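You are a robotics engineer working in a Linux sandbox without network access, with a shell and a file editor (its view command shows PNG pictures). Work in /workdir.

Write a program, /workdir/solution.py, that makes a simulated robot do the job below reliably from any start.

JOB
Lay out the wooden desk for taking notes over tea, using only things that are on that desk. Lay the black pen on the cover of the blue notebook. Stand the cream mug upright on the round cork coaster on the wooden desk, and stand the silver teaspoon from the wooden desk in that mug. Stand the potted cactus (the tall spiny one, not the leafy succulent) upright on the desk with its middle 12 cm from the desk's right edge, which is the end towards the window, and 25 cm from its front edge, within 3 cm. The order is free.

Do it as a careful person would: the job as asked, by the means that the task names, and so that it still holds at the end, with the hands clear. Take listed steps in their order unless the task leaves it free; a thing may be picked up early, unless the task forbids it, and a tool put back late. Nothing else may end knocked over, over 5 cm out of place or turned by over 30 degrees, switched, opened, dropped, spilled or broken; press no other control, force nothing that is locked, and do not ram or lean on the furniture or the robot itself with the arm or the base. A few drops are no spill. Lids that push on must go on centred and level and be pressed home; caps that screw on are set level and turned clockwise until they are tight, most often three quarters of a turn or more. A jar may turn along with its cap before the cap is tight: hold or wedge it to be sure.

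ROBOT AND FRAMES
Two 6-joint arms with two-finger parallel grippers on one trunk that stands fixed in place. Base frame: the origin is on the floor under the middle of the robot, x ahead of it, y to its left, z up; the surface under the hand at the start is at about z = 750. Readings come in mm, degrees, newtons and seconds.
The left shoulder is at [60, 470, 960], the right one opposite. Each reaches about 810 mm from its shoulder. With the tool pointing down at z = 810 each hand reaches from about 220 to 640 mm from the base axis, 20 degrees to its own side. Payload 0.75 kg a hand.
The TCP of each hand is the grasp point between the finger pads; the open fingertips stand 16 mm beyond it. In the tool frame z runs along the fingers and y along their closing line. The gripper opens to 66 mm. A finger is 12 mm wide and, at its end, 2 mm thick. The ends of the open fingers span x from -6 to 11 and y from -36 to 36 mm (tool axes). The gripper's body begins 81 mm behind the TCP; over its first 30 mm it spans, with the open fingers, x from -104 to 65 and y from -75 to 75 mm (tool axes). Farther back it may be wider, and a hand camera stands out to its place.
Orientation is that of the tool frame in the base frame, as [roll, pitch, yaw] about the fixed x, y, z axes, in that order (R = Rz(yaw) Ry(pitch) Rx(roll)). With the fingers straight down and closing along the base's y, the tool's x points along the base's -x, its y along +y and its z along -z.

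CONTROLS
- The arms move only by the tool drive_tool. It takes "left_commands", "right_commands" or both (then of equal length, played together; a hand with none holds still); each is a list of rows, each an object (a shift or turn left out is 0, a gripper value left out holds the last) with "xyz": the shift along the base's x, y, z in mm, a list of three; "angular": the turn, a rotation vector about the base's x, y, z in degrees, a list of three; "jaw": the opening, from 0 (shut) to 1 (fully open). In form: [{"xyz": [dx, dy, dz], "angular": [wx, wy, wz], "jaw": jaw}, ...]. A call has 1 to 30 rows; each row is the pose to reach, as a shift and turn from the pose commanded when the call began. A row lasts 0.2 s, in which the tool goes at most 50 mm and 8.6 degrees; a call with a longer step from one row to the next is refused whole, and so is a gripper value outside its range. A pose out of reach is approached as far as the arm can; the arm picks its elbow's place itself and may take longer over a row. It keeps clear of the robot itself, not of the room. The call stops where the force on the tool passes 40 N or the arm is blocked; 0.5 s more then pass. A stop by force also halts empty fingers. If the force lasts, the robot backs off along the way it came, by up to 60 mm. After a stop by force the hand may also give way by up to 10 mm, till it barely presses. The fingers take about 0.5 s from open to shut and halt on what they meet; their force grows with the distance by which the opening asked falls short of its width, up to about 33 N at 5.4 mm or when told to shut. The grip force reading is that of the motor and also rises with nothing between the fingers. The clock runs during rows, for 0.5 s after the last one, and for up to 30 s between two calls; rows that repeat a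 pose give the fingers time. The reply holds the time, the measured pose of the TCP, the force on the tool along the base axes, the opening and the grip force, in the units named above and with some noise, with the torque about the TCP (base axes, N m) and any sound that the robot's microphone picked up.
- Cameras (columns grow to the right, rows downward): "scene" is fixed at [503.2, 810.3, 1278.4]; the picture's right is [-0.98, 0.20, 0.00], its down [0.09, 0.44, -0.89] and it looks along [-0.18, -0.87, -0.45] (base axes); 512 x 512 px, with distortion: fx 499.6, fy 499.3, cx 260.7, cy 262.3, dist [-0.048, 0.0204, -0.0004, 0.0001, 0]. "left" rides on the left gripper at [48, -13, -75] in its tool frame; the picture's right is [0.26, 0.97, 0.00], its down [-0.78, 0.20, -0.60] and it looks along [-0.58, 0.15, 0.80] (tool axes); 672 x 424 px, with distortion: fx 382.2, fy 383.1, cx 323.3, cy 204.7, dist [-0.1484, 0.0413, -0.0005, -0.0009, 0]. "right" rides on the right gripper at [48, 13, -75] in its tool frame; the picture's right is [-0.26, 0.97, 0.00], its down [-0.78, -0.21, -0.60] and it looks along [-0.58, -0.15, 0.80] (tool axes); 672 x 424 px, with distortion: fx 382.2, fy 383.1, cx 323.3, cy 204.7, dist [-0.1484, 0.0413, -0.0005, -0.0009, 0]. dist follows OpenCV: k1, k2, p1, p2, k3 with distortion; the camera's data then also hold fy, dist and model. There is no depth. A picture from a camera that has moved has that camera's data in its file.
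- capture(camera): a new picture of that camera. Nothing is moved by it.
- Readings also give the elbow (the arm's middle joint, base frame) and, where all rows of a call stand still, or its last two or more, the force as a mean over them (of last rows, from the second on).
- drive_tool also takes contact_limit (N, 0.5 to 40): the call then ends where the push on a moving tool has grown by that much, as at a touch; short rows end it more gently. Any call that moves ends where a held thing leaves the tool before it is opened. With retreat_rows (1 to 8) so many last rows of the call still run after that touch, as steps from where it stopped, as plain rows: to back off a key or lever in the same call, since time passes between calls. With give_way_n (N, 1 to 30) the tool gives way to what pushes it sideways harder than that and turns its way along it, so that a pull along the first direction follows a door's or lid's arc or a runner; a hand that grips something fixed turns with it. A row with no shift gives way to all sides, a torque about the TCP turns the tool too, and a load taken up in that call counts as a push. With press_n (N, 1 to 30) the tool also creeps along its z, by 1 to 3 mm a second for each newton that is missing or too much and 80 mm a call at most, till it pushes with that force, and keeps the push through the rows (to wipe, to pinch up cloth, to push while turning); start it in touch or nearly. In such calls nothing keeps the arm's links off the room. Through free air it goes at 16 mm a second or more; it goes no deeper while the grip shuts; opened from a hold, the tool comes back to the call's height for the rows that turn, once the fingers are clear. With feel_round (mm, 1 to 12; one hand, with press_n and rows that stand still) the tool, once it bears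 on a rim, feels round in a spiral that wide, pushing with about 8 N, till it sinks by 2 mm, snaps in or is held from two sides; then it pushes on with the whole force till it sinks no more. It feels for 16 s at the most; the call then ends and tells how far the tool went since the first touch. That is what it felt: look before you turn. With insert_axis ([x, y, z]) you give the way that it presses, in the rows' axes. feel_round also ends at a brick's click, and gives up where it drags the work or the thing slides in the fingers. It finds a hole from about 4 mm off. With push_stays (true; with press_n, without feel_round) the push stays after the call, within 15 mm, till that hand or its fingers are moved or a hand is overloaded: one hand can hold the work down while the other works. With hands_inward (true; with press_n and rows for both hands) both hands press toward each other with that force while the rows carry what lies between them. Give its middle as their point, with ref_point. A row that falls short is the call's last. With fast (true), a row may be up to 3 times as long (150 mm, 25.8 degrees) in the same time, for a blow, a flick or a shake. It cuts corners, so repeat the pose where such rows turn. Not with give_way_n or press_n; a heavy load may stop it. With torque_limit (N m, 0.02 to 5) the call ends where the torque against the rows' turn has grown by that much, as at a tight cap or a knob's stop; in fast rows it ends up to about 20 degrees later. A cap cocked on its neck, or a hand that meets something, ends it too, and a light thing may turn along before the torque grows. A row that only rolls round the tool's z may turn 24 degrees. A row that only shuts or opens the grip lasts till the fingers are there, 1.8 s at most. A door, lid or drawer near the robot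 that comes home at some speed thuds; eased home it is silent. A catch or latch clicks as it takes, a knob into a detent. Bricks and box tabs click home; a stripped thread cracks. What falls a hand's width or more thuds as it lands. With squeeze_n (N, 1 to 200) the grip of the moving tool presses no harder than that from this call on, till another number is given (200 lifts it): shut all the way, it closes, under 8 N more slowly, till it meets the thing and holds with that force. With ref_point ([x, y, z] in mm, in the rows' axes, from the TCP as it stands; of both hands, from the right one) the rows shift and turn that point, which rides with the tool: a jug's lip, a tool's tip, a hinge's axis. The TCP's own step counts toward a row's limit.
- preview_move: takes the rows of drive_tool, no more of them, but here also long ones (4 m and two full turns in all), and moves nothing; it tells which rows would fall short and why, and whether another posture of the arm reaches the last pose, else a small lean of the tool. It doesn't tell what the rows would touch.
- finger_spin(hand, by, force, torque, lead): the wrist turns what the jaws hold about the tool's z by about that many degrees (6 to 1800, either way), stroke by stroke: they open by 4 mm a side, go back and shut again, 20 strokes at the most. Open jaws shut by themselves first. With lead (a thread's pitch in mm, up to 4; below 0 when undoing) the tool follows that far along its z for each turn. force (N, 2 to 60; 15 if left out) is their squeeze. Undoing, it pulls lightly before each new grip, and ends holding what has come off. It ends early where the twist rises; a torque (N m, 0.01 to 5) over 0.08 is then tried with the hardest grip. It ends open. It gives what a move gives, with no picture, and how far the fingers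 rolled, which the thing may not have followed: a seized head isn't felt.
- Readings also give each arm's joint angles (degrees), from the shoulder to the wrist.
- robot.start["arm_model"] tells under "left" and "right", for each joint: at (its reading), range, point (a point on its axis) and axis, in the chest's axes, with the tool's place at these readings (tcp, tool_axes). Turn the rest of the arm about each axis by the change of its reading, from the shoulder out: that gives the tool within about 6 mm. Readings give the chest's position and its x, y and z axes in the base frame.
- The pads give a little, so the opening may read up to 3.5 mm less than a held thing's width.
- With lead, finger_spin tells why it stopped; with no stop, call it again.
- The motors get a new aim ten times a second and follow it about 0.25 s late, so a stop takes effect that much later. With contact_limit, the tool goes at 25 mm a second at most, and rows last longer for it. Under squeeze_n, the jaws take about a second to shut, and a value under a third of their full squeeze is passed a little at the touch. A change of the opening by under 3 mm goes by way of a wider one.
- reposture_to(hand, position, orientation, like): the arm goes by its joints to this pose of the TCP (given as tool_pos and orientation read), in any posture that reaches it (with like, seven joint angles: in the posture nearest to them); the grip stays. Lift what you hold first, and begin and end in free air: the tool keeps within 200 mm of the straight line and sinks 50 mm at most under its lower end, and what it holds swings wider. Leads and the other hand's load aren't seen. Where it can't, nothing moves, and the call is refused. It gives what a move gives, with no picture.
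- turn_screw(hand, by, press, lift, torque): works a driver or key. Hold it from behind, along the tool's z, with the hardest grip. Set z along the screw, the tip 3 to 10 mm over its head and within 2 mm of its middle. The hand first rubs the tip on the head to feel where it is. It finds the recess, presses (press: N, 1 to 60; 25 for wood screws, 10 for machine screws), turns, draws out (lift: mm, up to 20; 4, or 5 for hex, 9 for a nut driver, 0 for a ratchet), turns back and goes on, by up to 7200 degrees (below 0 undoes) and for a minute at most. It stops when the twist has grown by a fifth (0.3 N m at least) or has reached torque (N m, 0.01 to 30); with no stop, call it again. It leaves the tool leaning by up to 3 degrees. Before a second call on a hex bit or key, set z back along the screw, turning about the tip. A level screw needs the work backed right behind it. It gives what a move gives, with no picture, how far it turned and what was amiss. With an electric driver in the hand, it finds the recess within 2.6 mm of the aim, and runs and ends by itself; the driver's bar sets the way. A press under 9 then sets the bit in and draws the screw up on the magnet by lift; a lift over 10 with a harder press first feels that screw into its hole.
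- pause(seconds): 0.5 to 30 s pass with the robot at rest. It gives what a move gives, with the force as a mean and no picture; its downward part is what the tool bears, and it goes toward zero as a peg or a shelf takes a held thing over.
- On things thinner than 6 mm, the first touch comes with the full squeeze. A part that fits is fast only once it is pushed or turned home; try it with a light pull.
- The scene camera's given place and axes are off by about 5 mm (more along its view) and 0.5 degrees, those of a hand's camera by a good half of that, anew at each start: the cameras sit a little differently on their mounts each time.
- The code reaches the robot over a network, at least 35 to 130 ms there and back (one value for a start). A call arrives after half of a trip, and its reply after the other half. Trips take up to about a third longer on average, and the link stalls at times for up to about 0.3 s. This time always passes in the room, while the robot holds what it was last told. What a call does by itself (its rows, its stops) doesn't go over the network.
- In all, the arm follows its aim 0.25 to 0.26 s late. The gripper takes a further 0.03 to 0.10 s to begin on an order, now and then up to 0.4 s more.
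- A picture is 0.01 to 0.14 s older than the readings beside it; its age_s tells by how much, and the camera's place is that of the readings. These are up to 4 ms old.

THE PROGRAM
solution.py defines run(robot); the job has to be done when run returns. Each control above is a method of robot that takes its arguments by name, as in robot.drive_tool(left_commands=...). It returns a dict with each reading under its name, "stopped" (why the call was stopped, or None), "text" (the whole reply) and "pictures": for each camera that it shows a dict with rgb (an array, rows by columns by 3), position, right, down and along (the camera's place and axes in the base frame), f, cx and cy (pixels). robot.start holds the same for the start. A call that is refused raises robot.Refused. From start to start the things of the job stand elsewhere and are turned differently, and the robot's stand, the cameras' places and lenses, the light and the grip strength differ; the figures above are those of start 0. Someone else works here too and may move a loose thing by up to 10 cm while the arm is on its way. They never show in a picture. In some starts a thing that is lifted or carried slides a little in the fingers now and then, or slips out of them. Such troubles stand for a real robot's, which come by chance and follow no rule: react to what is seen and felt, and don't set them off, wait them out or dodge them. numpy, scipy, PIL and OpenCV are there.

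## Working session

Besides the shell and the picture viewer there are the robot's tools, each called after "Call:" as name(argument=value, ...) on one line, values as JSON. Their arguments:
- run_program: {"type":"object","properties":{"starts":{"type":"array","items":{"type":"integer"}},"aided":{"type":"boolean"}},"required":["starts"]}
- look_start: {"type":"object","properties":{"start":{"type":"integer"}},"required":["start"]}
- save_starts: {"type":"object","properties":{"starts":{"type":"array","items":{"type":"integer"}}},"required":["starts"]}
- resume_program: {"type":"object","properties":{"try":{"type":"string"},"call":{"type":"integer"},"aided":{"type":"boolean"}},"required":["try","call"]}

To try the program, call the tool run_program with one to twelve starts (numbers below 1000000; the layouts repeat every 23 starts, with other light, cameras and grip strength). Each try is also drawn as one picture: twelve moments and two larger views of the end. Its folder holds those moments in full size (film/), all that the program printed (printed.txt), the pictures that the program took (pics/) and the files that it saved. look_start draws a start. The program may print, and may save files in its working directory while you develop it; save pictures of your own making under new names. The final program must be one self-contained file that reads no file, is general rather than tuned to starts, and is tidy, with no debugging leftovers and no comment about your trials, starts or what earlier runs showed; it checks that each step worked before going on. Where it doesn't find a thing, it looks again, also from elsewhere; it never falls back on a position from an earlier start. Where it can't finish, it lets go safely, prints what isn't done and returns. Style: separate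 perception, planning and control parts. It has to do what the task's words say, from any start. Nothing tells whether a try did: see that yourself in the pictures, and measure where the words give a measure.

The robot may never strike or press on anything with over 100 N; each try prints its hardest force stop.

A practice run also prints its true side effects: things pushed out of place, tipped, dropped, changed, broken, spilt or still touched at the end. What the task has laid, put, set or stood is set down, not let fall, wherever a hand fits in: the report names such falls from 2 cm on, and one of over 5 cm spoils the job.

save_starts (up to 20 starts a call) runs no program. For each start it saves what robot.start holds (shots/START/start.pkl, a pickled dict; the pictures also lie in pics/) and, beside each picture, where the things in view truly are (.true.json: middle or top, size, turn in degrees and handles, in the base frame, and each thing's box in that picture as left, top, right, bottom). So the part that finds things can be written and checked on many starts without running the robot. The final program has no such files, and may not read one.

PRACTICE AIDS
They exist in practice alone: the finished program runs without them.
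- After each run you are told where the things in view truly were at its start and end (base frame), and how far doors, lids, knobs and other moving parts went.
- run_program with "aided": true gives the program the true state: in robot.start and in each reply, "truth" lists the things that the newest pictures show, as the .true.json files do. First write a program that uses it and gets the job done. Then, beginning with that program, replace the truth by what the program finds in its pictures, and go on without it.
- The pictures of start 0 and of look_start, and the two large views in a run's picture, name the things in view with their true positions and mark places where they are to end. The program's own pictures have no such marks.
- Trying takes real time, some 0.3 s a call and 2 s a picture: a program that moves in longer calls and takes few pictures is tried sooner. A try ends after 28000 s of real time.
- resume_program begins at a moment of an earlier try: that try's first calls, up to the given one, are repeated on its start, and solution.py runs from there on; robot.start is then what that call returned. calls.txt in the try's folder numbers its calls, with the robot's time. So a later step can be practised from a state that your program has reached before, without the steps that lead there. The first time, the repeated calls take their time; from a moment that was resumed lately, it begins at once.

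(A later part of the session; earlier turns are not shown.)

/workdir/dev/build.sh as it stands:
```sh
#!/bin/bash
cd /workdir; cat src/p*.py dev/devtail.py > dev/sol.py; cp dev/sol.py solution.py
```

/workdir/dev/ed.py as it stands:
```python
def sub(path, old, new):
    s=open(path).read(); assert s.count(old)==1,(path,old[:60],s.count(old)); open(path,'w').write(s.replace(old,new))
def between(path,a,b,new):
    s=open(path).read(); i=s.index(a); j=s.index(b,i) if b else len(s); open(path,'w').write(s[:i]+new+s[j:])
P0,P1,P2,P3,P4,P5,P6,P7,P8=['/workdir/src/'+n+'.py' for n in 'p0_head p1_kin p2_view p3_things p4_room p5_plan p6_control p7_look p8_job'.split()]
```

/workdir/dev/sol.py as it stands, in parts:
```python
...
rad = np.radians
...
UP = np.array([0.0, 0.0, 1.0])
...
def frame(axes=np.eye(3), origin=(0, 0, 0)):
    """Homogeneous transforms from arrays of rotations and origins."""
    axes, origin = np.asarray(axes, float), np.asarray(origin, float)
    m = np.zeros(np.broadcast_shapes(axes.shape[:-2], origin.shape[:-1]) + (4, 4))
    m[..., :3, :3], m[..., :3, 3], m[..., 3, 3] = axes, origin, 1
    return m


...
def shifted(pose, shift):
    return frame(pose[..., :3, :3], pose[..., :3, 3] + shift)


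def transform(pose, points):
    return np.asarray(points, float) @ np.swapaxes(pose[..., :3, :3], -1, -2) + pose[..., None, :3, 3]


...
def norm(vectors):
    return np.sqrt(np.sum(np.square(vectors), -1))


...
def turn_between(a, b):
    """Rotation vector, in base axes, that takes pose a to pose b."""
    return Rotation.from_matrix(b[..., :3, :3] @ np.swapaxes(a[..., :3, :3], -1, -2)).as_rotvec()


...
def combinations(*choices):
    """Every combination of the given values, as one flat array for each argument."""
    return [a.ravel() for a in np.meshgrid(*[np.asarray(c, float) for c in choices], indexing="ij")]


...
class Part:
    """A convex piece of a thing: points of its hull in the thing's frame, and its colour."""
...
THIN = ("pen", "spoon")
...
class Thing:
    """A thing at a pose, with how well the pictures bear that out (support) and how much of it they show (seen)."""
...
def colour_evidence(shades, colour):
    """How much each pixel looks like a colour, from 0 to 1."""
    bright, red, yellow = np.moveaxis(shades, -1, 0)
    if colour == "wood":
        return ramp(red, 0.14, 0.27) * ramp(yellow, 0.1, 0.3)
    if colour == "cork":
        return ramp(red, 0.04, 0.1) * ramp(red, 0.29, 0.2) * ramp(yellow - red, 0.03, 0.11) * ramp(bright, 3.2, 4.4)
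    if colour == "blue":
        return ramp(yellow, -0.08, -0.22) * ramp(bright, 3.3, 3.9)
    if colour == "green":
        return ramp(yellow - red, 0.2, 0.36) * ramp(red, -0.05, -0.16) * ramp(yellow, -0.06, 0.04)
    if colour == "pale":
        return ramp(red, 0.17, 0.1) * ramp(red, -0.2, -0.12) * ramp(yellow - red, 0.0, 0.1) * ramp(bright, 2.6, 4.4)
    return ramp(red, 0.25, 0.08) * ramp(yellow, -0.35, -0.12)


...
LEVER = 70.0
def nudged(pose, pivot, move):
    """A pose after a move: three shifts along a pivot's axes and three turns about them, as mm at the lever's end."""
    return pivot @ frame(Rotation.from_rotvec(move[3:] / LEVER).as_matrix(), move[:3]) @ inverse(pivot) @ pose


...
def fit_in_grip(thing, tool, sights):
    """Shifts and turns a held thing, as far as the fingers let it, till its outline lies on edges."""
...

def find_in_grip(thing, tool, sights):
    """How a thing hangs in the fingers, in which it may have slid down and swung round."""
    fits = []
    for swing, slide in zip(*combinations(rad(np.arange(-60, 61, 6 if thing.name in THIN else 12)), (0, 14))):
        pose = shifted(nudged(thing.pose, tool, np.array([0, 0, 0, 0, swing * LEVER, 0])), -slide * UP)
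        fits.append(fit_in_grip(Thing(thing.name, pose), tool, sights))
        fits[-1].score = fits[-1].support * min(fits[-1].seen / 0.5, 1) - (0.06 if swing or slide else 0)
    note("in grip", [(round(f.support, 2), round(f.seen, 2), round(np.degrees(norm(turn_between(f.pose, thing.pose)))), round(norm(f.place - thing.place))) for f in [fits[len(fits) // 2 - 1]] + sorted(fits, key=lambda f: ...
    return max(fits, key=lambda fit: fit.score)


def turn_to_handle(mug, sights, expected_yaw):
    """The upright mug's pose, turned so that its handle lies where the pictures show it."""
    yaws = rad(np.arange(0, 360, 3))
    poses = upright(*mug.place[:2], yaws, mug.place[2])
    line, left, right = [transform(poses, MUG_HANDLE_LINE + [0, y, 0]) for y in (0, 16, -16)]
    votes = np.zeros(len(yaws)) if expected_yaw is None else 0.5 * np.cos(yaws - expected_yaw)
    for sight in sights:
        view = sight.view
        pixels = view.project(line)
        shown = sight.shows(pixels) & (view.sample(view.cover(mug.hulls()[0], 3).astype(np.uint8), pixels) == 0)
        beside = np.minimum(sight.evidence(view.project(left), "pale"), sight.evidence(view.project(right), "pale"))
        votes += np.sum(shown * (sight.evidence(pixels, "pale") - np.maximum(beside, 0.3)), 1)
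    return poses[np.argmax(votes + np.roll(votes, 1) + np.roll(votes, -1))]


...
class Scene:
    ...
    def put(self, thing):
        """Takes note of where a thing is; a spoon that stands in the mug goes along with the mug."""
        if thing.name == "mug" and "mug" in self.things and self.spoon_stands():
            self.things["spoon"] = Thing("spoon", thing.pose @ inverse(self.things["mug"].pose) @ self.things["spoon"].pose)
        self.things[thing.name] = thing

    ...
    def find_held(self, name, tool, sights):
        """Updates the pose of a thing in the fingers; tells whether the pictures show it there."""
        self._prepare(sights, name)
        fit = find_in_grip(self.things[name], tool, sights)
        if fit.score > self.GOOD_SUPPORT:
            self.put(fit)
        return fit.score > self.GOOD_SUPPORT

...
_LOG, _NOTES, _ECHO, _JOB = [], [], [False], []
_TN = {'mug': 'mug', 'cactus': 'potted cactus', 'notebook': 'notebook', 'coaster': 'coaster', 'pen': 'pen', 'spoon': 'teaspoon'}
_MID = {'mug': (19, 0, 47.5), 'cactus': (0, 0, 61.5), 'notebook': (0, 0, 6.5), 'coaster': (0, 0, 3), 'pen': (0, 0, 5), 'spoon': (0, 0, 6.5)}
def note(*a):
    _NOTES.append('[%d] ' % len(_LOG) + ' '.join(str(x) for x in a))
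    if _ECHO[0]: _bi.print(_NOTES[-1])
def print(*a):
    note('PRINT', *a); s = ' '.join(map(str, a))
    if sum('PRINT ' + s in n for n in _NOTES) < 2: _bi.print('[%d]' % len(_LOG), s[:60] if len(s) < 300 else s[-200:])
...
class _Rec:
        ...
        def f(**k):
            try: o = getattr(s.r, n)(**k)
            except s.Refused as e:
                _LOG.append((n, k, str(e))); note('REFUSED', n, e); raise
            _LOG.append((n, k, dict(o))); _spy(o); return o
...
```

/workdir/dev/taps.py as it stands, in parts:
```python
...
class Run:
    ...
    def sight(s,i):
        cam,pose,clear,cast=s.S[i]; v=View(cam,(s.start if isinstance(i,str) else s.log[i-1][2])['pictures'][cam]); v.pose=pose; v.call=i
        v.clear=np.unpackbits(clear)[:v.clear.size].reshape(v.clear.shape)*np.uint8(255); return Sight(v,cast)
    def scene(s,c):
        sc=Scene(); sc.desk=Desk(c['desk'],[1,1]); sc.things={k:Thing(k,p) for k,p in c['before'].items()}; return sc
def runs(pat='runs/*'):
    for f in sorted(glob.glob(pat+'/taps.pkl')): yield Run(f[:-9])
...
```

```bash
cd /workdir && cat > /tmp/e.py <<'E'
import sys; sys.path.insert(0,'dev')
from ed import *
between(P3,"def find_in_grip(","def turn_to_handle(",'''def find_in_grip(thing, tool, sights):
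    """How a thing hangs in the fingers, in which it may have slid down and swung round."""
    pinch = tool @ frame(origin=(3, 0, 12 if thing.name in THIN else 0))
    parts = [Part("shiny", part.points) for part in thing.parts] if thing.name == "spoon" else thing.parts
    unmoved = fit_in_grip(Thing(thing.name, thing.pose, parts), pinch, sights)
    unmoved.score, fits = unmoved.support * min(unmoved.seen / 0.5, 1), [unmoved]
    for swing, slide in zip(*combinations(rad(np.arange(-60, 61, 6 if thing.name in THIN else 12)), (0, 14))):
        pose = shifted(nudged(thing.pose, pinch, np.array([0, 0, 0, 0, swing * LEVER, 0])), -slide * UP)
        fit = fit_in_grip(Thing(thing.name, pose, parts), pinch, sights)
        fit.score = fit.support * min(fit.seen / max(unmoved.seen, 0.7), 1) ** 0.5 - 0.08
        fits.append(fit)
    note("in grip", [(round(f.support, 2), round(f.seen, 2), round(np.degrees(norm(turn_between(f.pose, thing.pose)))), round(norm(f.place - thing.place))) for f in [unmoved] + sorted([f for f in fits if norm(f.place - unmoved.place) + 70 * norm(turn_between(f.pose, unmoved.pose)) > 16], key=lambda f: -f.score)[:2]])
    return max(fits, key=lambda fit: fit.score)


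''')
sub(P3,'''    if colour == "wood":''','''    if colour == "shiny":
        return np.ones_like(bright)
    if colour == "wood":''')
sub(P4,'''        if fit.score > self.GOOD_SUPPORT:
            self.put(fit)''','''        if fit.score > self.GOOD_SUPPORT:
            self.put(Thing(name, fit.pose))''')
E
python /tmp/e.py; dev/build.sh; cat > dev/gr1.py <<'E'
from taps import *
for r in runs(*sys.argv[2:]):
    for c in r.calls:
        if c['fn']!='find_held' or c['name'] not in sys.argv[1].split(',') or r.d.endswith('013_start20'): continue
        sc=r.scene(c); n=c['name']; sc.find_held(n,c['tool'],[r.sight(i) for i in c['ids']]); tr=c['truth'].get(sol._TN[n])
        e=[(np.array(tr['centre'])-transform(P,[sol._MID[n]])[0]).round().astype(int) for P in (c['before'][n],c['after'][n],sc.things[n].pose)] if tr else ''
        print(r.d[5:],c['call'],n,sol._NOTES[-1][12:],*e)
E
python dev/gr1.py spoon,pen
```

```text
013_start1 69 pen [(0.71, 0.91, 1, 3), (0.66, 1.01, 35, 7), (0.66, 1.03, 35, 10)] [-5 -5  0] [-7 -8  1] [-7 -8  1]
013_start1 215 spoon [(0.88, 0.38, 1, 3), (0.83, 0.47, 11, 8), (0.86, 0.42, 10, 8)] [ 1  1 -2] [1 8 2] [ 1  2 -4]
013_start6 56 pen [(0.87, 0.94, 0, 3), (0.46, 1.12, 20, 20), (0.52, 0.76, 28, 15)] [-5  1  1] [-3  1  2] [-3  1  2]
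013_start6 129 spoon [(0.75, 0.74, 3, 5), (0.79, 0.92, 14, 5), (0.76, 0.93, 14, 4)] [-4  1  0] [-3  0 -4] [-4 -2  3]
013_start7 66 pen [(0.8, 0.92, 1, 3), (0.52, 0.64, 48, 7), (0.49, 0.68, 50, 10)] [2 0 0] [ 4 -1  0] [ 4 -1  0]
013_start7 126 spoon [(0.68, 0.86, 4, 1), (0.56, 0.86, 54, 9), (0.55, 0.75, 14, 8)] [3 0 0] [ 2 -2  0] [ 3 -2  0]
013_start7 155 spoon [(0.65, 0.74, 3, 3), (0.67, 0.74, 8, 15), (0.69, 0.64, 7, 7)] [ 6 -4 -6] [ 4 -8  6] [ 5 -4 -4]
013_start9 47 pen [(0.79, 0.97, 2, 1), (0.47, 1.17, 23, 17), (0.46, 1.04, 26, 13)] [0 1 0] [1 1 0] [1 1 0]
013_start9 101 spoon [(0.72, 0.89, 1, 2), (0.54, 0.66, 41, 49), (0.55, 0.61, 42, 49)] [-1  2 -1] [ 0  0 -3] [ 0  1 -2]
014_start11 64 pen [(0.8, 0.92, 0, 1), (0.48, 0.98, 10, 12), (0.48, 1.01, 19, 14)] [-4 -2 -1] [-4 -2 -1] [-4 -2 -1]
014_start11 138 spoon [(0.73, 0.84, 2, 3), (0.73, 0.62, 28, 10), (0.66, 0.74, 8, 11)] [-4  1 -4] [-4  0 -4] [-3  1 -1]
014_start15 46 pen [(0.76, 0.9, 5, 7), (0.69, 0.97, 3, 9), (0.68, 0.92, 3, 2)] [-2 -1 -2] [ 0  3 -6] [ 0  3 -6]
014_start15 124 spoon [(0.74, 0.87, 2, 1), (0.67, 0.86, 72, 53), (0.55, 1.07, 30, 35)] [-3 -2 -1] [-5 -2 -1] [-4 -2  0]
014_start20 51 pen [(0.75, 0.9, 1, 3), (0.54, 0.92, 5, 8), (0.52, 0.66, 54, 16)] [-5  4  1] [-6  1  0] [-6  1  0]
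014_start20 114 spoon [(0.71, 0.63, 2, 1), (0.72, 0.54, 9, 12), (0.71, 0.49, 13, 15)] [0 1 1] [-1  1  1] [-1  1  1]
014_start20 139 spoon [(0.77, 0.84, 2, 3), (0.72, 0.75, 6, 10), (0.68, 0.86, 8, 11)] [-3  3 -1] [-2  1  5] [-4  3  2]
014_start3 59 pen [(0.75, 1.0, 1, 7), (0.49, 0.86, 19, 3), (0.51, 0.78, 32, 10)] [ 0 -1  0] [ 0 -1  7] [ 0 -1  7]
014_start3 126 spoon [(0.84, 0.67, 3, 3), (0.84, 0.66, 1, 16), (0.83, 0.64, 2, 15)] [-7  4 -3] [-6 10 -1] [-7  3 -1]
014_start4 49 pen [(0.71, 0.83, 1, 7), (0.65, 0.55, 10, 12), (0.46, 0.93, 12, 5)] [-5 -8  1] [ -9 -15   0] [ -9 -14   0]
014_start4 126 spoon [(0.74, 0.64, 3, 5), (0.76, 0.68, 2, 15), (0.76, 0.63, 51, 32)] [ 0  2 -1] [  2 -14  -5] [ 0 -4 -1]
014_start8 48 pen [(0.82, 0.96, 1, 2), (0.45, 1.1, 16, 14), (0.45, 0.86, 22, 10)] [-2 -1  1] [-2 -1 -1] [-2 -1 -1]
014_start8 107 spoon [(0.71, 0.8, 2, 4), (0.62, 0.84, 52, 17), (0.61, 0.8, 51, 21)] [-3  2 -3] [-3  2 -1] [-1  1 -2]
```

```bash
cd /workdir && wc -l src/*.py dev/devtail.py && cat dev/build.sh && cat src/p0_head.py src/p1_kin.py
```

```text
    20 src/p0_head.py
   141 src/p1_kin.py
   251 src/p2_view.py
   350 src/p3_things.py
   278 src/p4_room.py
   464 src/p5_plan.py
   191 src/p6_control.py
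   171 src/p7_look.py
   224 src/p8_job.py
    63 dev/devtail.py
  2153 total
#!/bin/bash
cd /workdir; cat src/p*.py dev/devtail.py > dev/sol.py; cp dev/sol.py solution.py
"""Lays out the desk: pen on the notebook, mug on the coaster, teaspoon in the mug, cactus in its place.

Parts: geometry and kinematics, perception, planning, control, and the job itself.
Lengths are in mm and angles in radians unless a name says otherwise; places are in the base frame.
"""
import contextlib
import copy
import itertools
import re
from collections import namedtuple

import cv2
import numpy as np
from scipy.spatial.transform import Rotation

HANDS = ("left", "right")
DESK_Z = 750.0
rad = np.radians


# ======================================================================================================
# Geometry and kinematics
# ======================================================================================================

SHOULDER = {"left": np.array([60.0, 470.0, 960.0]), "right": np.array([60.0, -470.0, 960.0])}
UPPER_ARM, UPPER_ARM_BEND = np.hypot(300, 59.55), np.arctan2(59.55, 300)
FOREARM, HAND_LENGTH = 300.0, 199.7
JOINT_RANGE = rad([[-175, -104, 2, -175, -105, -175], [175, 70, 178, 175, 126, 175]])
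FULL_GAP, FINGERTIP = 66.0, 16.0
TRUNK_LOW, TRUNK_HIGH = np.array([-150.0, -610.0, 773.0]), np.array([171.0, 610.0, 833.0])
UP = np.array([0.0, 0.0, 1.0])


def turn(axis, angle):
    """Rotation matrices about axis 0, 1 or 2 for an array of angles."""
    c, s = np.cos(angle), np.sin(angle)
    i, j = (axis + 1) % 3, (axis + 2) % 3
    m = np.zeros(np.shape(angle) + (3, 3))
    m[..., axis, axis] = 1
    m[..., i, i], m[..., i, j], m[..., j, i], m[..., j, j] = c, -s, s, c
    return m


def frame(axes=np.eye(3), origin=(0, 0, 0)):
    """Homogeneous transforms from arrays of rotations and origins."""
    axes, origin = np.asarray(axes, float), np.asarray(origin, float)
    m = np.zeros(np.broadcast_shapes(axes.shape[:-2], origin.shape[:-1]) + (4, 4))
    m[..., :3, :3], m[..., :3, 3], m[..., 3, 3] = axes, origin, 1
    return m


def upright(x, y, yaw=0.0, z=DESK_Z):
    return frame(turn(2, yaw), np.stack(np.broadcast_arrays(x, y, z), -1))


def shifted(pose, shift):
    return frame(pose[..., :3, :3], pose[..., :3, 3] + shift)


def transform(pose, points):
    return np.asarray(points, float) @ np.swapaxes(pose[..., :3, :3], -1, -2) + pose[..., None, :3, 3]


def inverse(pose):
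    return np.linalg.inv(pose)


def yaw_of(pose):
    return np.arctan2(pose[1, 0], pose[0, 0])


def norm(vectors):
    return np.sqrt(np.sum(np.square(vectors), -1))


def unit(vectors):
    return vectors / np.maximum(norm(vectors), 1e-9)[..., None]


def turn_between(a, b):
    """Rotation vector, in base axes, that takes pose a to pose b."""
    return Rotation.from_matrix(b[..., :3, :3] @ np.swapaxes(a[..., :3, :3], -1, -2)).as_rotvec()


def tool_axes(heading, tilt, roll=0.0):
    """Fingers down, leaning by tilt so that they point toward heading, then rolled about themselves."""
    return turn(2, heading) @ turn(1, -np.asarray(tilt)) @ np.diag([-1.0, 1.0, -1.0]) @ turn(2, roll)


def combinations(*choices):
    """Every combination of the given values, as one flat array for each argument."""
    return [a.ravel() for a in np.meshgrid(*[np.asarray(c, float) for c in choices], indexing="ij")]


def ring(radius, z, count=24):
    a = np.arange(count) * 2 * np.pi / count
    return np.stack([radius * np.cos(a), radius * np.sin(a), np.full(count, float(z))], -1)


def box_corners(low, high):
    return np.array(list(itertools.product(*zip(low, high))), float)


class ArmModel:
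    """Kinematics of one arm in terms of its joint readings, given its shoulder's frame and the joints' zero errors."""

    def __init__(self, shoulder, zeros=0.0):
        self.shoulder, self.zeros = shoulder, zeros

    def chain(self, joints):
        """Elbow, wrist and tool pose for an array of joint vectors."""
        q = np.moveaxis(joints + self.zeros, -1, 0)
        waist = self.shoulder[:3, :3] @ turn(2, q[0])
        elbow = self.shoulder[:3, 3] + (waist @ turn(1, q[1] + UPPER_ARM_BEND))[..., 2] * UPPER_ARM
        forearm = waist @ turn(1, q[1] + q[2])
        wrist = elbow + forearm[..., 2] * FOREARM
        axes = forearm @ turn(2, q[3]) @ turn(1, q[4]) @ turn(2, q[5])
        return elbow, wrist, frame(axes, wrist + axes[..., 2] * HAND_LENGTH)

    def pose(self, joints):
        return self.chain(joints)[2]

    def solve(self, pose):
        """Joint vectors (elbow up, wrist bent forward) for an array of tool poses; NaN where out of reach."""
        pose = inverse(self.shoulder) @ pose
        wrist = pose[..., :3, 3] - pose[..., :3, 2] * HAND_LENGTH
        reach = norm(wrist)
        with np.errstate(invalid="ignore"):
            bend = np.arccos((reach ** 2 - UPPER_ARM ** 2 - FOREARM ** 2) / (2 * UPPER_ARM * FOREARM))
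        waist = np.arctan2(wrist[..., 1], wrist[..., 0])
        lean = np.arccos(wrist[..., 2] / reach) - np.arctan2(FOREARM * np.sin(bend), UPPER_ARM + FOREARM * np.cos(bend))
        m = np.swapaxes(turn(2, waist) @ turn(1, lean + bend), -1, -2) @ pose[..., :3, :3]
        q = [waist, lean - UPPER_ARM_BEND, bend + UPPER_ARM_BEND, np.arctan2(m[..., 1, 2], m[..., 0, 2]),
             np.arccos(np.clip(m[..., 2, 2], -1, 1)), np.arctan2(m[..., 2, 1], -m[..., 2, 0])]
        return np.stack(q, -1) - self.zeros


NOMINAL_ARM = {hand: ArmModel(frame(origin=SHOULDER[hand])) for hand in HANDS}


def read_pose(reply, hand):
    axes = Rotation.from_euler("xyz", reply[hand + "_orientation"], degrees=True).as_matrix()
    return frame(axes, reply[hand + "_tool_pos"])


def read_joints(reply, hand, pose=None):
    """An arm's joint vector; the reading of its tool's pose is finer than those of the joints, unless it is stretched."""
    mirror = 1 if hand == "right" else -1
    coarse = rad(np.delete(reply[hand + "_joint angles"], 2)) * (mirror, 1, 1, mirror, 1, mirror)
    fine = NOMINAL_ARM[hand].solve(read_pose(reply, hand) if pose is None else pose)
    return fine if np.allclose(fine, coarse, atol=rad(3)) else coarse


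def finger_corners(gap, side):
    """Corners of the hull of one finger in the tool frame."""
    corners = np.array([(-2.1, 0, 16), (8.9, 0, 16), (-2.1, 2, 16), (8.9, 2, 16),
                        (-25, 2, -50), (27, 2, -50), (-15, 31, -45), (19, 31, -45)], float)
    corners[:, 1] = side * (corners[:, 1] + gap / 2)
    return corners
```

```bash
cd /workdir && cat src/p2_view.py
```

```text
# ======================================================================================================
# Perception: pictures and self-calibration
# ======================================================================================================

def ramp(value, low, high):
    return np.clip((value - low) / (high - low), 0, 1)


def blur(image, sigma):
    return cv2.GaussianBlur(image, (0, 0), sigma)


def stated_pose(picture):
    u, _, v = np.linalg.svd(np.array([picture["right"], picture["down"], picture["along"]], float).T)
    return frame(u @ v, picture["position"])


class Grid:
    """A level raster: rows run along the base's x and columns along its y."""

    def __init__(self, low, high, step):
        self.low, self.step = np.array(low, float), step
        self.shape = tuple(int(n) for n in np.ceil((np.array(high) - self.low) / step))

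    def place(self, cells):
        return self.low + np.asarray(cells) * self.step

    def places(self):
        return self.place(np.moveaxis(np.indices(self.shape), 0, -1))

    def cell(self, places):
        return (np.asarray(places)[..., :2] - self.low) / self.step


class View:
    """One picture without lens distortion, the pose of its camera, and the pixels that show the room."""

    def __init__(self, camera, picture):
        self.camera, self.joints = camera, None
        self.pose = self.stated = stated_pose(picture)
        rgb = np.asarray(picture["rgb"], np.uint8)
        lens = np.array([[picture["f"], 0, picture["cx"]], [0, picture.get("fy", picture["f"]), picture["cy"]], [0, 0, 1]])
        border = (np.array(rgb.shape[1::-1]) * 0.07).astype(int)
        self.size = tuple(int(n) for n in np.array(rgb.shape[1::-1]) + 2 * border)
        self.lens = lens.copy()
        self.lens[:2, 2] += border
        distortion = np.asarray(picture.get("dist", np.zeros(5)), float)
        maps = cv2.initUndistortRectifyMap(lens, distortion, None, self.lens, self.size, cv2.CV_32FC1)
        self.rgb = cv2.remap(rgb, *maps, cv2.INTER_CUBIC, borderMode=cv2.BORDER_REPLICATE)
        self.clear = cv2.remap(np.full(rgb.shape[:2], 255, np.uint8), *maps, cv2.INTER_NEAREST)

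    @property
    def eye(self):
        return self.pose[:3, 3]

    def project(self, points):
        """Pixels of points; those behind the camera land far outside the picture."""
        seen = (points - self.eye) @ (self.pose[:3, :3] @ self.lens.T)
        return np.where(seen[..., 2:] > 1, seen[..., :2] / np.maximum(seen[..., 2:], 1), -1e4)

    def sample(self, image, pixels):
        """Values of an image of this view at pixels; zero outside it."""
        flat = np.clip(pixels, -9, 9999).reshape(-1, 2).astype(np.float32)
        padded = np.pad(flat, ((0, -len(flat) % 256), (0, 0))).reshape(-1, 256, 2)
        values = cv2.remap(image, padded, None, cv2.INTER_LINEAR)
        return values.reshape((-1,) + image.shape[2:])[:len(flat)].reshape(pixels.shape[:-1] + image.shape[2:])

    def on_plane(self, image, origin, row_step, column_step, shape):
        """An image of this view as it falls on a raster in space."""
        mapping = self.lens @ self.pose[:3, :3].T @ np.array([column_step, row_step, origin - self.eye]).T
        flat = cv2.warpPerspective(image, mapping, shape[::-1], flags=cv2.INTER_LINEAR | cv2.WARP_INVERSE_MAP)
        rows, columns = np.arange(shape[0])[:, None], np.arange(shape[1])
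        flat[mapping[2, 0] * columns < 1 - mapping[2, 1] * rows - mapping[2, 2]] = 0
        return flat

    def from_above(self, image, grid, z):
        return self.on_plane(image, np.append(grid.low, z), (grid.step, 0, 0), (0, grid.step, 0), grid.shape)

    def cover(self, corners, margin=0):
        """Mask of the pixels behind the convex hull of some points."""
        depth = (corners - self.eye) @ self.pose[:3, 2] - 5
        front, back = np.nonzero((depth[:, None] > 0) & (depth[None] <= 0))
        share = (depth[front] / (depth[front] - depth[back]))[:, None]
        points = np.vstack([corners[depth > 0], corners[front] + share * (corners[back] - corners[front])])
        mask = np.zeros(self.size[::-1], np.uint8)
        if len(points):
            hull = cv2.convexHull(np.round(self.project(points)).astype(np.int32))
            cv2.fillPoly(mask, [hull], 255)
            if margin:
                cv2.polylines(mask, [hull], True, 255, 2 * margin)
        return mask > 0

    def hide(self, corners, margin):
        self.clear[self.cover(corners, margin)] = 0

    def hide_spheres(self, spheres):
        seen = transform(inverse(self.pose), spheres[:, :3])
        for pixel, centre, radius in zip(self.project(spheres[:, :3]), seen, spheres[:, 3] + 6):
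            if centre[2] > max(radius, 0.4 * norm(centre)):
                size = self.lens[0, 0] * radius * norm(centre) / centre[2] ** 2
                cv2.circle(self.clear, (int(pixel[0]), int(pixel[1])), int(size), 0, -1)

    def without(self, things):
        """The clear pixels that show neither the trunk nor one of these things."""
        clear = self.clear.copy()
        for hull in [box_corners(TRUNK_LOW - [8, 8, 2], TRUNK_HIGH + 8)] + [h for t in things for h in t.hulls()]:
            clear[self.cover(hull, 3)] = 0
        return clear

    def shades(self, sigma=0.8):
        """Log brightness, redness (red over green) and yellowness (green over blue) of every pixel."""
        red, green, blue = cv2.split(np.log(blur(self.rgb.astype(np.float32), sigma) + 6))
        return cv2.merge([(red + green + blue) / 3, red - green, green - blue])


Grain = namedtuple("Grain", "view pose texture mask")


class Calibration:
    """Learns the joints' zero errors and how the cameras sit, by matching the desk's grain between views."""

    GRID = Grid((110, -620), (850, 600), 1.0)
    PATCH = 20
    ARM_SPREAD = np.r_[rad([0.8, 0.5, 0.5, 2.5, 2.5, 3]),   # joint zeros
                       2, 2, 5, rad([0.3, 0.3, 0.3]),       # the camera on its mount
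                       6, 4, 1.5, rad([0.3, 0.3, 0.01])]    # the arm on the trunk
    SPREAD = np.r_[ARM_SPREAD, ARM_SPREAD, 4, 4, 8, rad([0.4] * 3)]
    SLOT = {"left": np.arange(18), "right": np.arange(18, 36), "scene": np.arange(36, 42)}

    def __init__(self, start):
        self.stated_mount = {h: inverse(read_pose(start, h)) @ stated_pose(start["pictures"][h]) for h in HANDS}
        self.errors = np.zeros(len(self.SPREAD))
        self.views, self.matches = [], []

    def arm(self, hand, nudge=0.0):
        errors = self.errors[self.SLOT[hand]] + nudge
        return ArmModel(frame(origin=SHOULDER[hand]) @ self._slip(errors[12:]), errors[:6])

    def mount(self, hand):
        """Pose of a hand's camera in its tool frame."""
        return self.stated_mount[hand] @ self._slip(self.errors[self.SLOT[hand][6:12]])

    @staticmethod
    def _slip(errors):
        return frame(Rotation.from_rotvec(errors[3:]).as_matrix(), errors[:3])

    def camera_pose(self, view, nudge=0.0):
        errors = self.errors[self.SLOT[view.camera]] + nudge
        if view.camera == "scene":
            return view.stated @ self._slip(errors)
        return self.arm(view.camera, nudge).pose(view.joints) @ self.stated_mount[view.camera] @ self._slip(errors[6:12])

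    def learn(self, views):
        """Calibrates afresh from these views, with ever narrower searches."""
        self.views = list(views)
        self._rematch(45, 44, (20, 12, 8, 5, 3, 2, 1.5, 1))
        self._rematch(12, 36, (3, 2, 1, 0.7))
        self.polish()

    def polish(self, things=()):
        """A last narrow round, in which the things known by now are not taken for desk."""
        self._rematch(5, 30, (1, 0.5, 0.4, 0.4), things)

    def extend(self, view, things):
        """Takes one more view into the calibration, so that it also holds at that posture."""
        grain = self._grain(view, things)
        self.views.append(view)
        self.matches += [m for other in self.grains for m in self._match(grain, other, 6, 24)]
        self._adjust((2, 1, 0.5, 0.4))

    def _rematch(self, reach, spacing, tolerances, things=()):
        self.grains = [self._grain(view, things) for view in self.views]
        self.matches = [m for a, b in itertools.combinations(self.grains, 2) for m in self._match(a, b, reach, spacing)]
        self._adjust(tolerances)

    def _grain(self, view, things):
        """The view's bare wood on the desk plane, as texture of even contrast."""
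        shades = view.shades(2.0)
        wood = (view.without(things) > 0) & (shades[..., 1] > 0.16) & (shades[..., 2] > 0.12)
        wood = cv2.erode(wood.astype(np.uint8) * 255, np.ones((7, 7), np.uint8))
        mask = (view.from_above(wood, self.GRID, DESK_Z) > 250).astype(np.float32)
        grey = np.log(view.from_above(view.rgb.sum(-1, dtype=np.float32), self.GRID, DESK_Z) + 12)

        def smooth(image, sigma):
            return blur(image * mask, sigma) / (blur(mask, sigma) + 1e-4)

        grain = smooth(grey, 0.9) - smooth(grey, 3.5)
        return Grain(view, view.pose, grain * mask / np.sqrt(smooth(grain * grain, 6) + 1e-5), mask > 0)

    def _match(self, first, second, reach, spacing):
        """Rays of two views that meet on the same patches of wood, and in which directions each patch is telling."""
        half, wide = self.PATCH, self.PATCH + reach
        shared = cv2.blur(np.float32(first.mask & second.mask), (2 * half + 1,) * 2)
        cells_a, cells_b, weights = [], [], []
        for row, column in np.argwhere(shared[wide:-wide:spacing, wide:-wide:spacing] > 0.8) * spacing + wide:
            patch = first.texture[row - half:row + half + 1, column - half:column + half + 1]
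            window = second.texture[row - wide:row + wide + 1, column - wide:column + wide + 1]
            likeness = cv2.matchTemplate(window, patch, cv2.TM_CCORR) / (np.sum(patch * patch) + 1)
            _, best, _, (j, i) = cv2.minMaxLoc(likeness)
            if best < 0.42 or min(i, j) < 1 or max(i, j) >= 2 * reach:
                continue
            near = likeness[i - 1:i + 2, j - 1:j + 2].astype(float)
            twist = (near[0, 2] + near[2, 0] - near[0, 0] - near[2, 2]) / 4
            curve = np.array([[3 * best - near[:, 1].sum(), twist], [twist, 3 * best - near[1].sum()]])
            sharpness, directions = np.linalg.eigh(curve)
            if sharpness[0] <= 1e-4:
                continue
            fine = np.linalg.solve(curve, [near[2, 1] - near[0, 1], near[1, 2] - near[1, 0]]) / 2
            cells_a.append((row, column))
            cells_b.append(np.array([row + i, column + j]) - reach + np.clip(fine, -1, 1))
            weights.append(np.sqrt(sharpness / sharpness[1])[:, None] * directions.T)
        if len(weights) < 3:
            return []
        rays = [transform(inverse(grain.pose), np.c_[self.GRID.place(cells), np.full(len(cells), DESK_Z)])
                for grain, cells in ((first, cells_a), (second, cells_b))]
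        return [((first.view, rays[0]), (second.view, rays[1]), np.array(weights))]

    def _sensitivity(self, view):
        """How the camera of a view shifts and turns with each of the errors."""
        slot = self.SLOT[view.camera]
        nudged = np.array([self.camera_pose(view, nudge) for nudge in np.eye(len(slot)) * 1e-5])
        motion = np.zeros((6, len(self.errors)))
        motion[:, slot] = np.c_[nudged[:, :3, 3] - view.eye, turn_between(view.pose, nudged)].T / 1e-5
        return motion

    @staticmethod
    def _land(view, rays):
        """Where rays meet the desk, and how that changes as the camera shifts and turns."""
        rays = rays @ view.pose[:3, :3].T
        rays = rays * (DESK_Z - view.eye[2]) / rays[:, 2:]
        shift = np.concatenate([np.tile(np.eye(2), (len(rays), 1, 1)), -(rays[:, :2] / rays[:, 2:])[..., None]], 2)
        return (view.eye + rays)[:, :2], np.concatenate([shift, np.cross(rays[:, None], shift)], 2)

    def _adjust(self, tolerances):
        """Robust Gauss-Newton steps on the errors, one for each tolerance."""
        for tolerance in tolerances:
            motion = {view: self._sensitivity(view) for view in self.views}
            normal, slope = np.diag(self.SPREAD ** -2.0), self.errors / self.SPREAD ** 2
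            for a, b, weights in self.matches:
                (place_a, change_a), (place_b, change_b) = self._land(*a), self._land(*b)
                miss = np.einsum("nij,nj->ni", weights, place_a - place_b) / tolerance
                trust = 1 / (1 + np.sum(miss ** 2, 1))
                change = weights @ (change_a @ motion[a[0]] - change_b @ motion[b[0]]) / tolerance
                change = (change * trust[:, None, None]).reshape(-1, len(self.errors))
                normal += change.T @ change
                slope += change.T @ (miss * trust[:, None]).ravel()
            self.errors = self.errors - np.linalg.solve(normal, slope)
            for view in self.views:
                view.pose = self.camera_pose(view)
```

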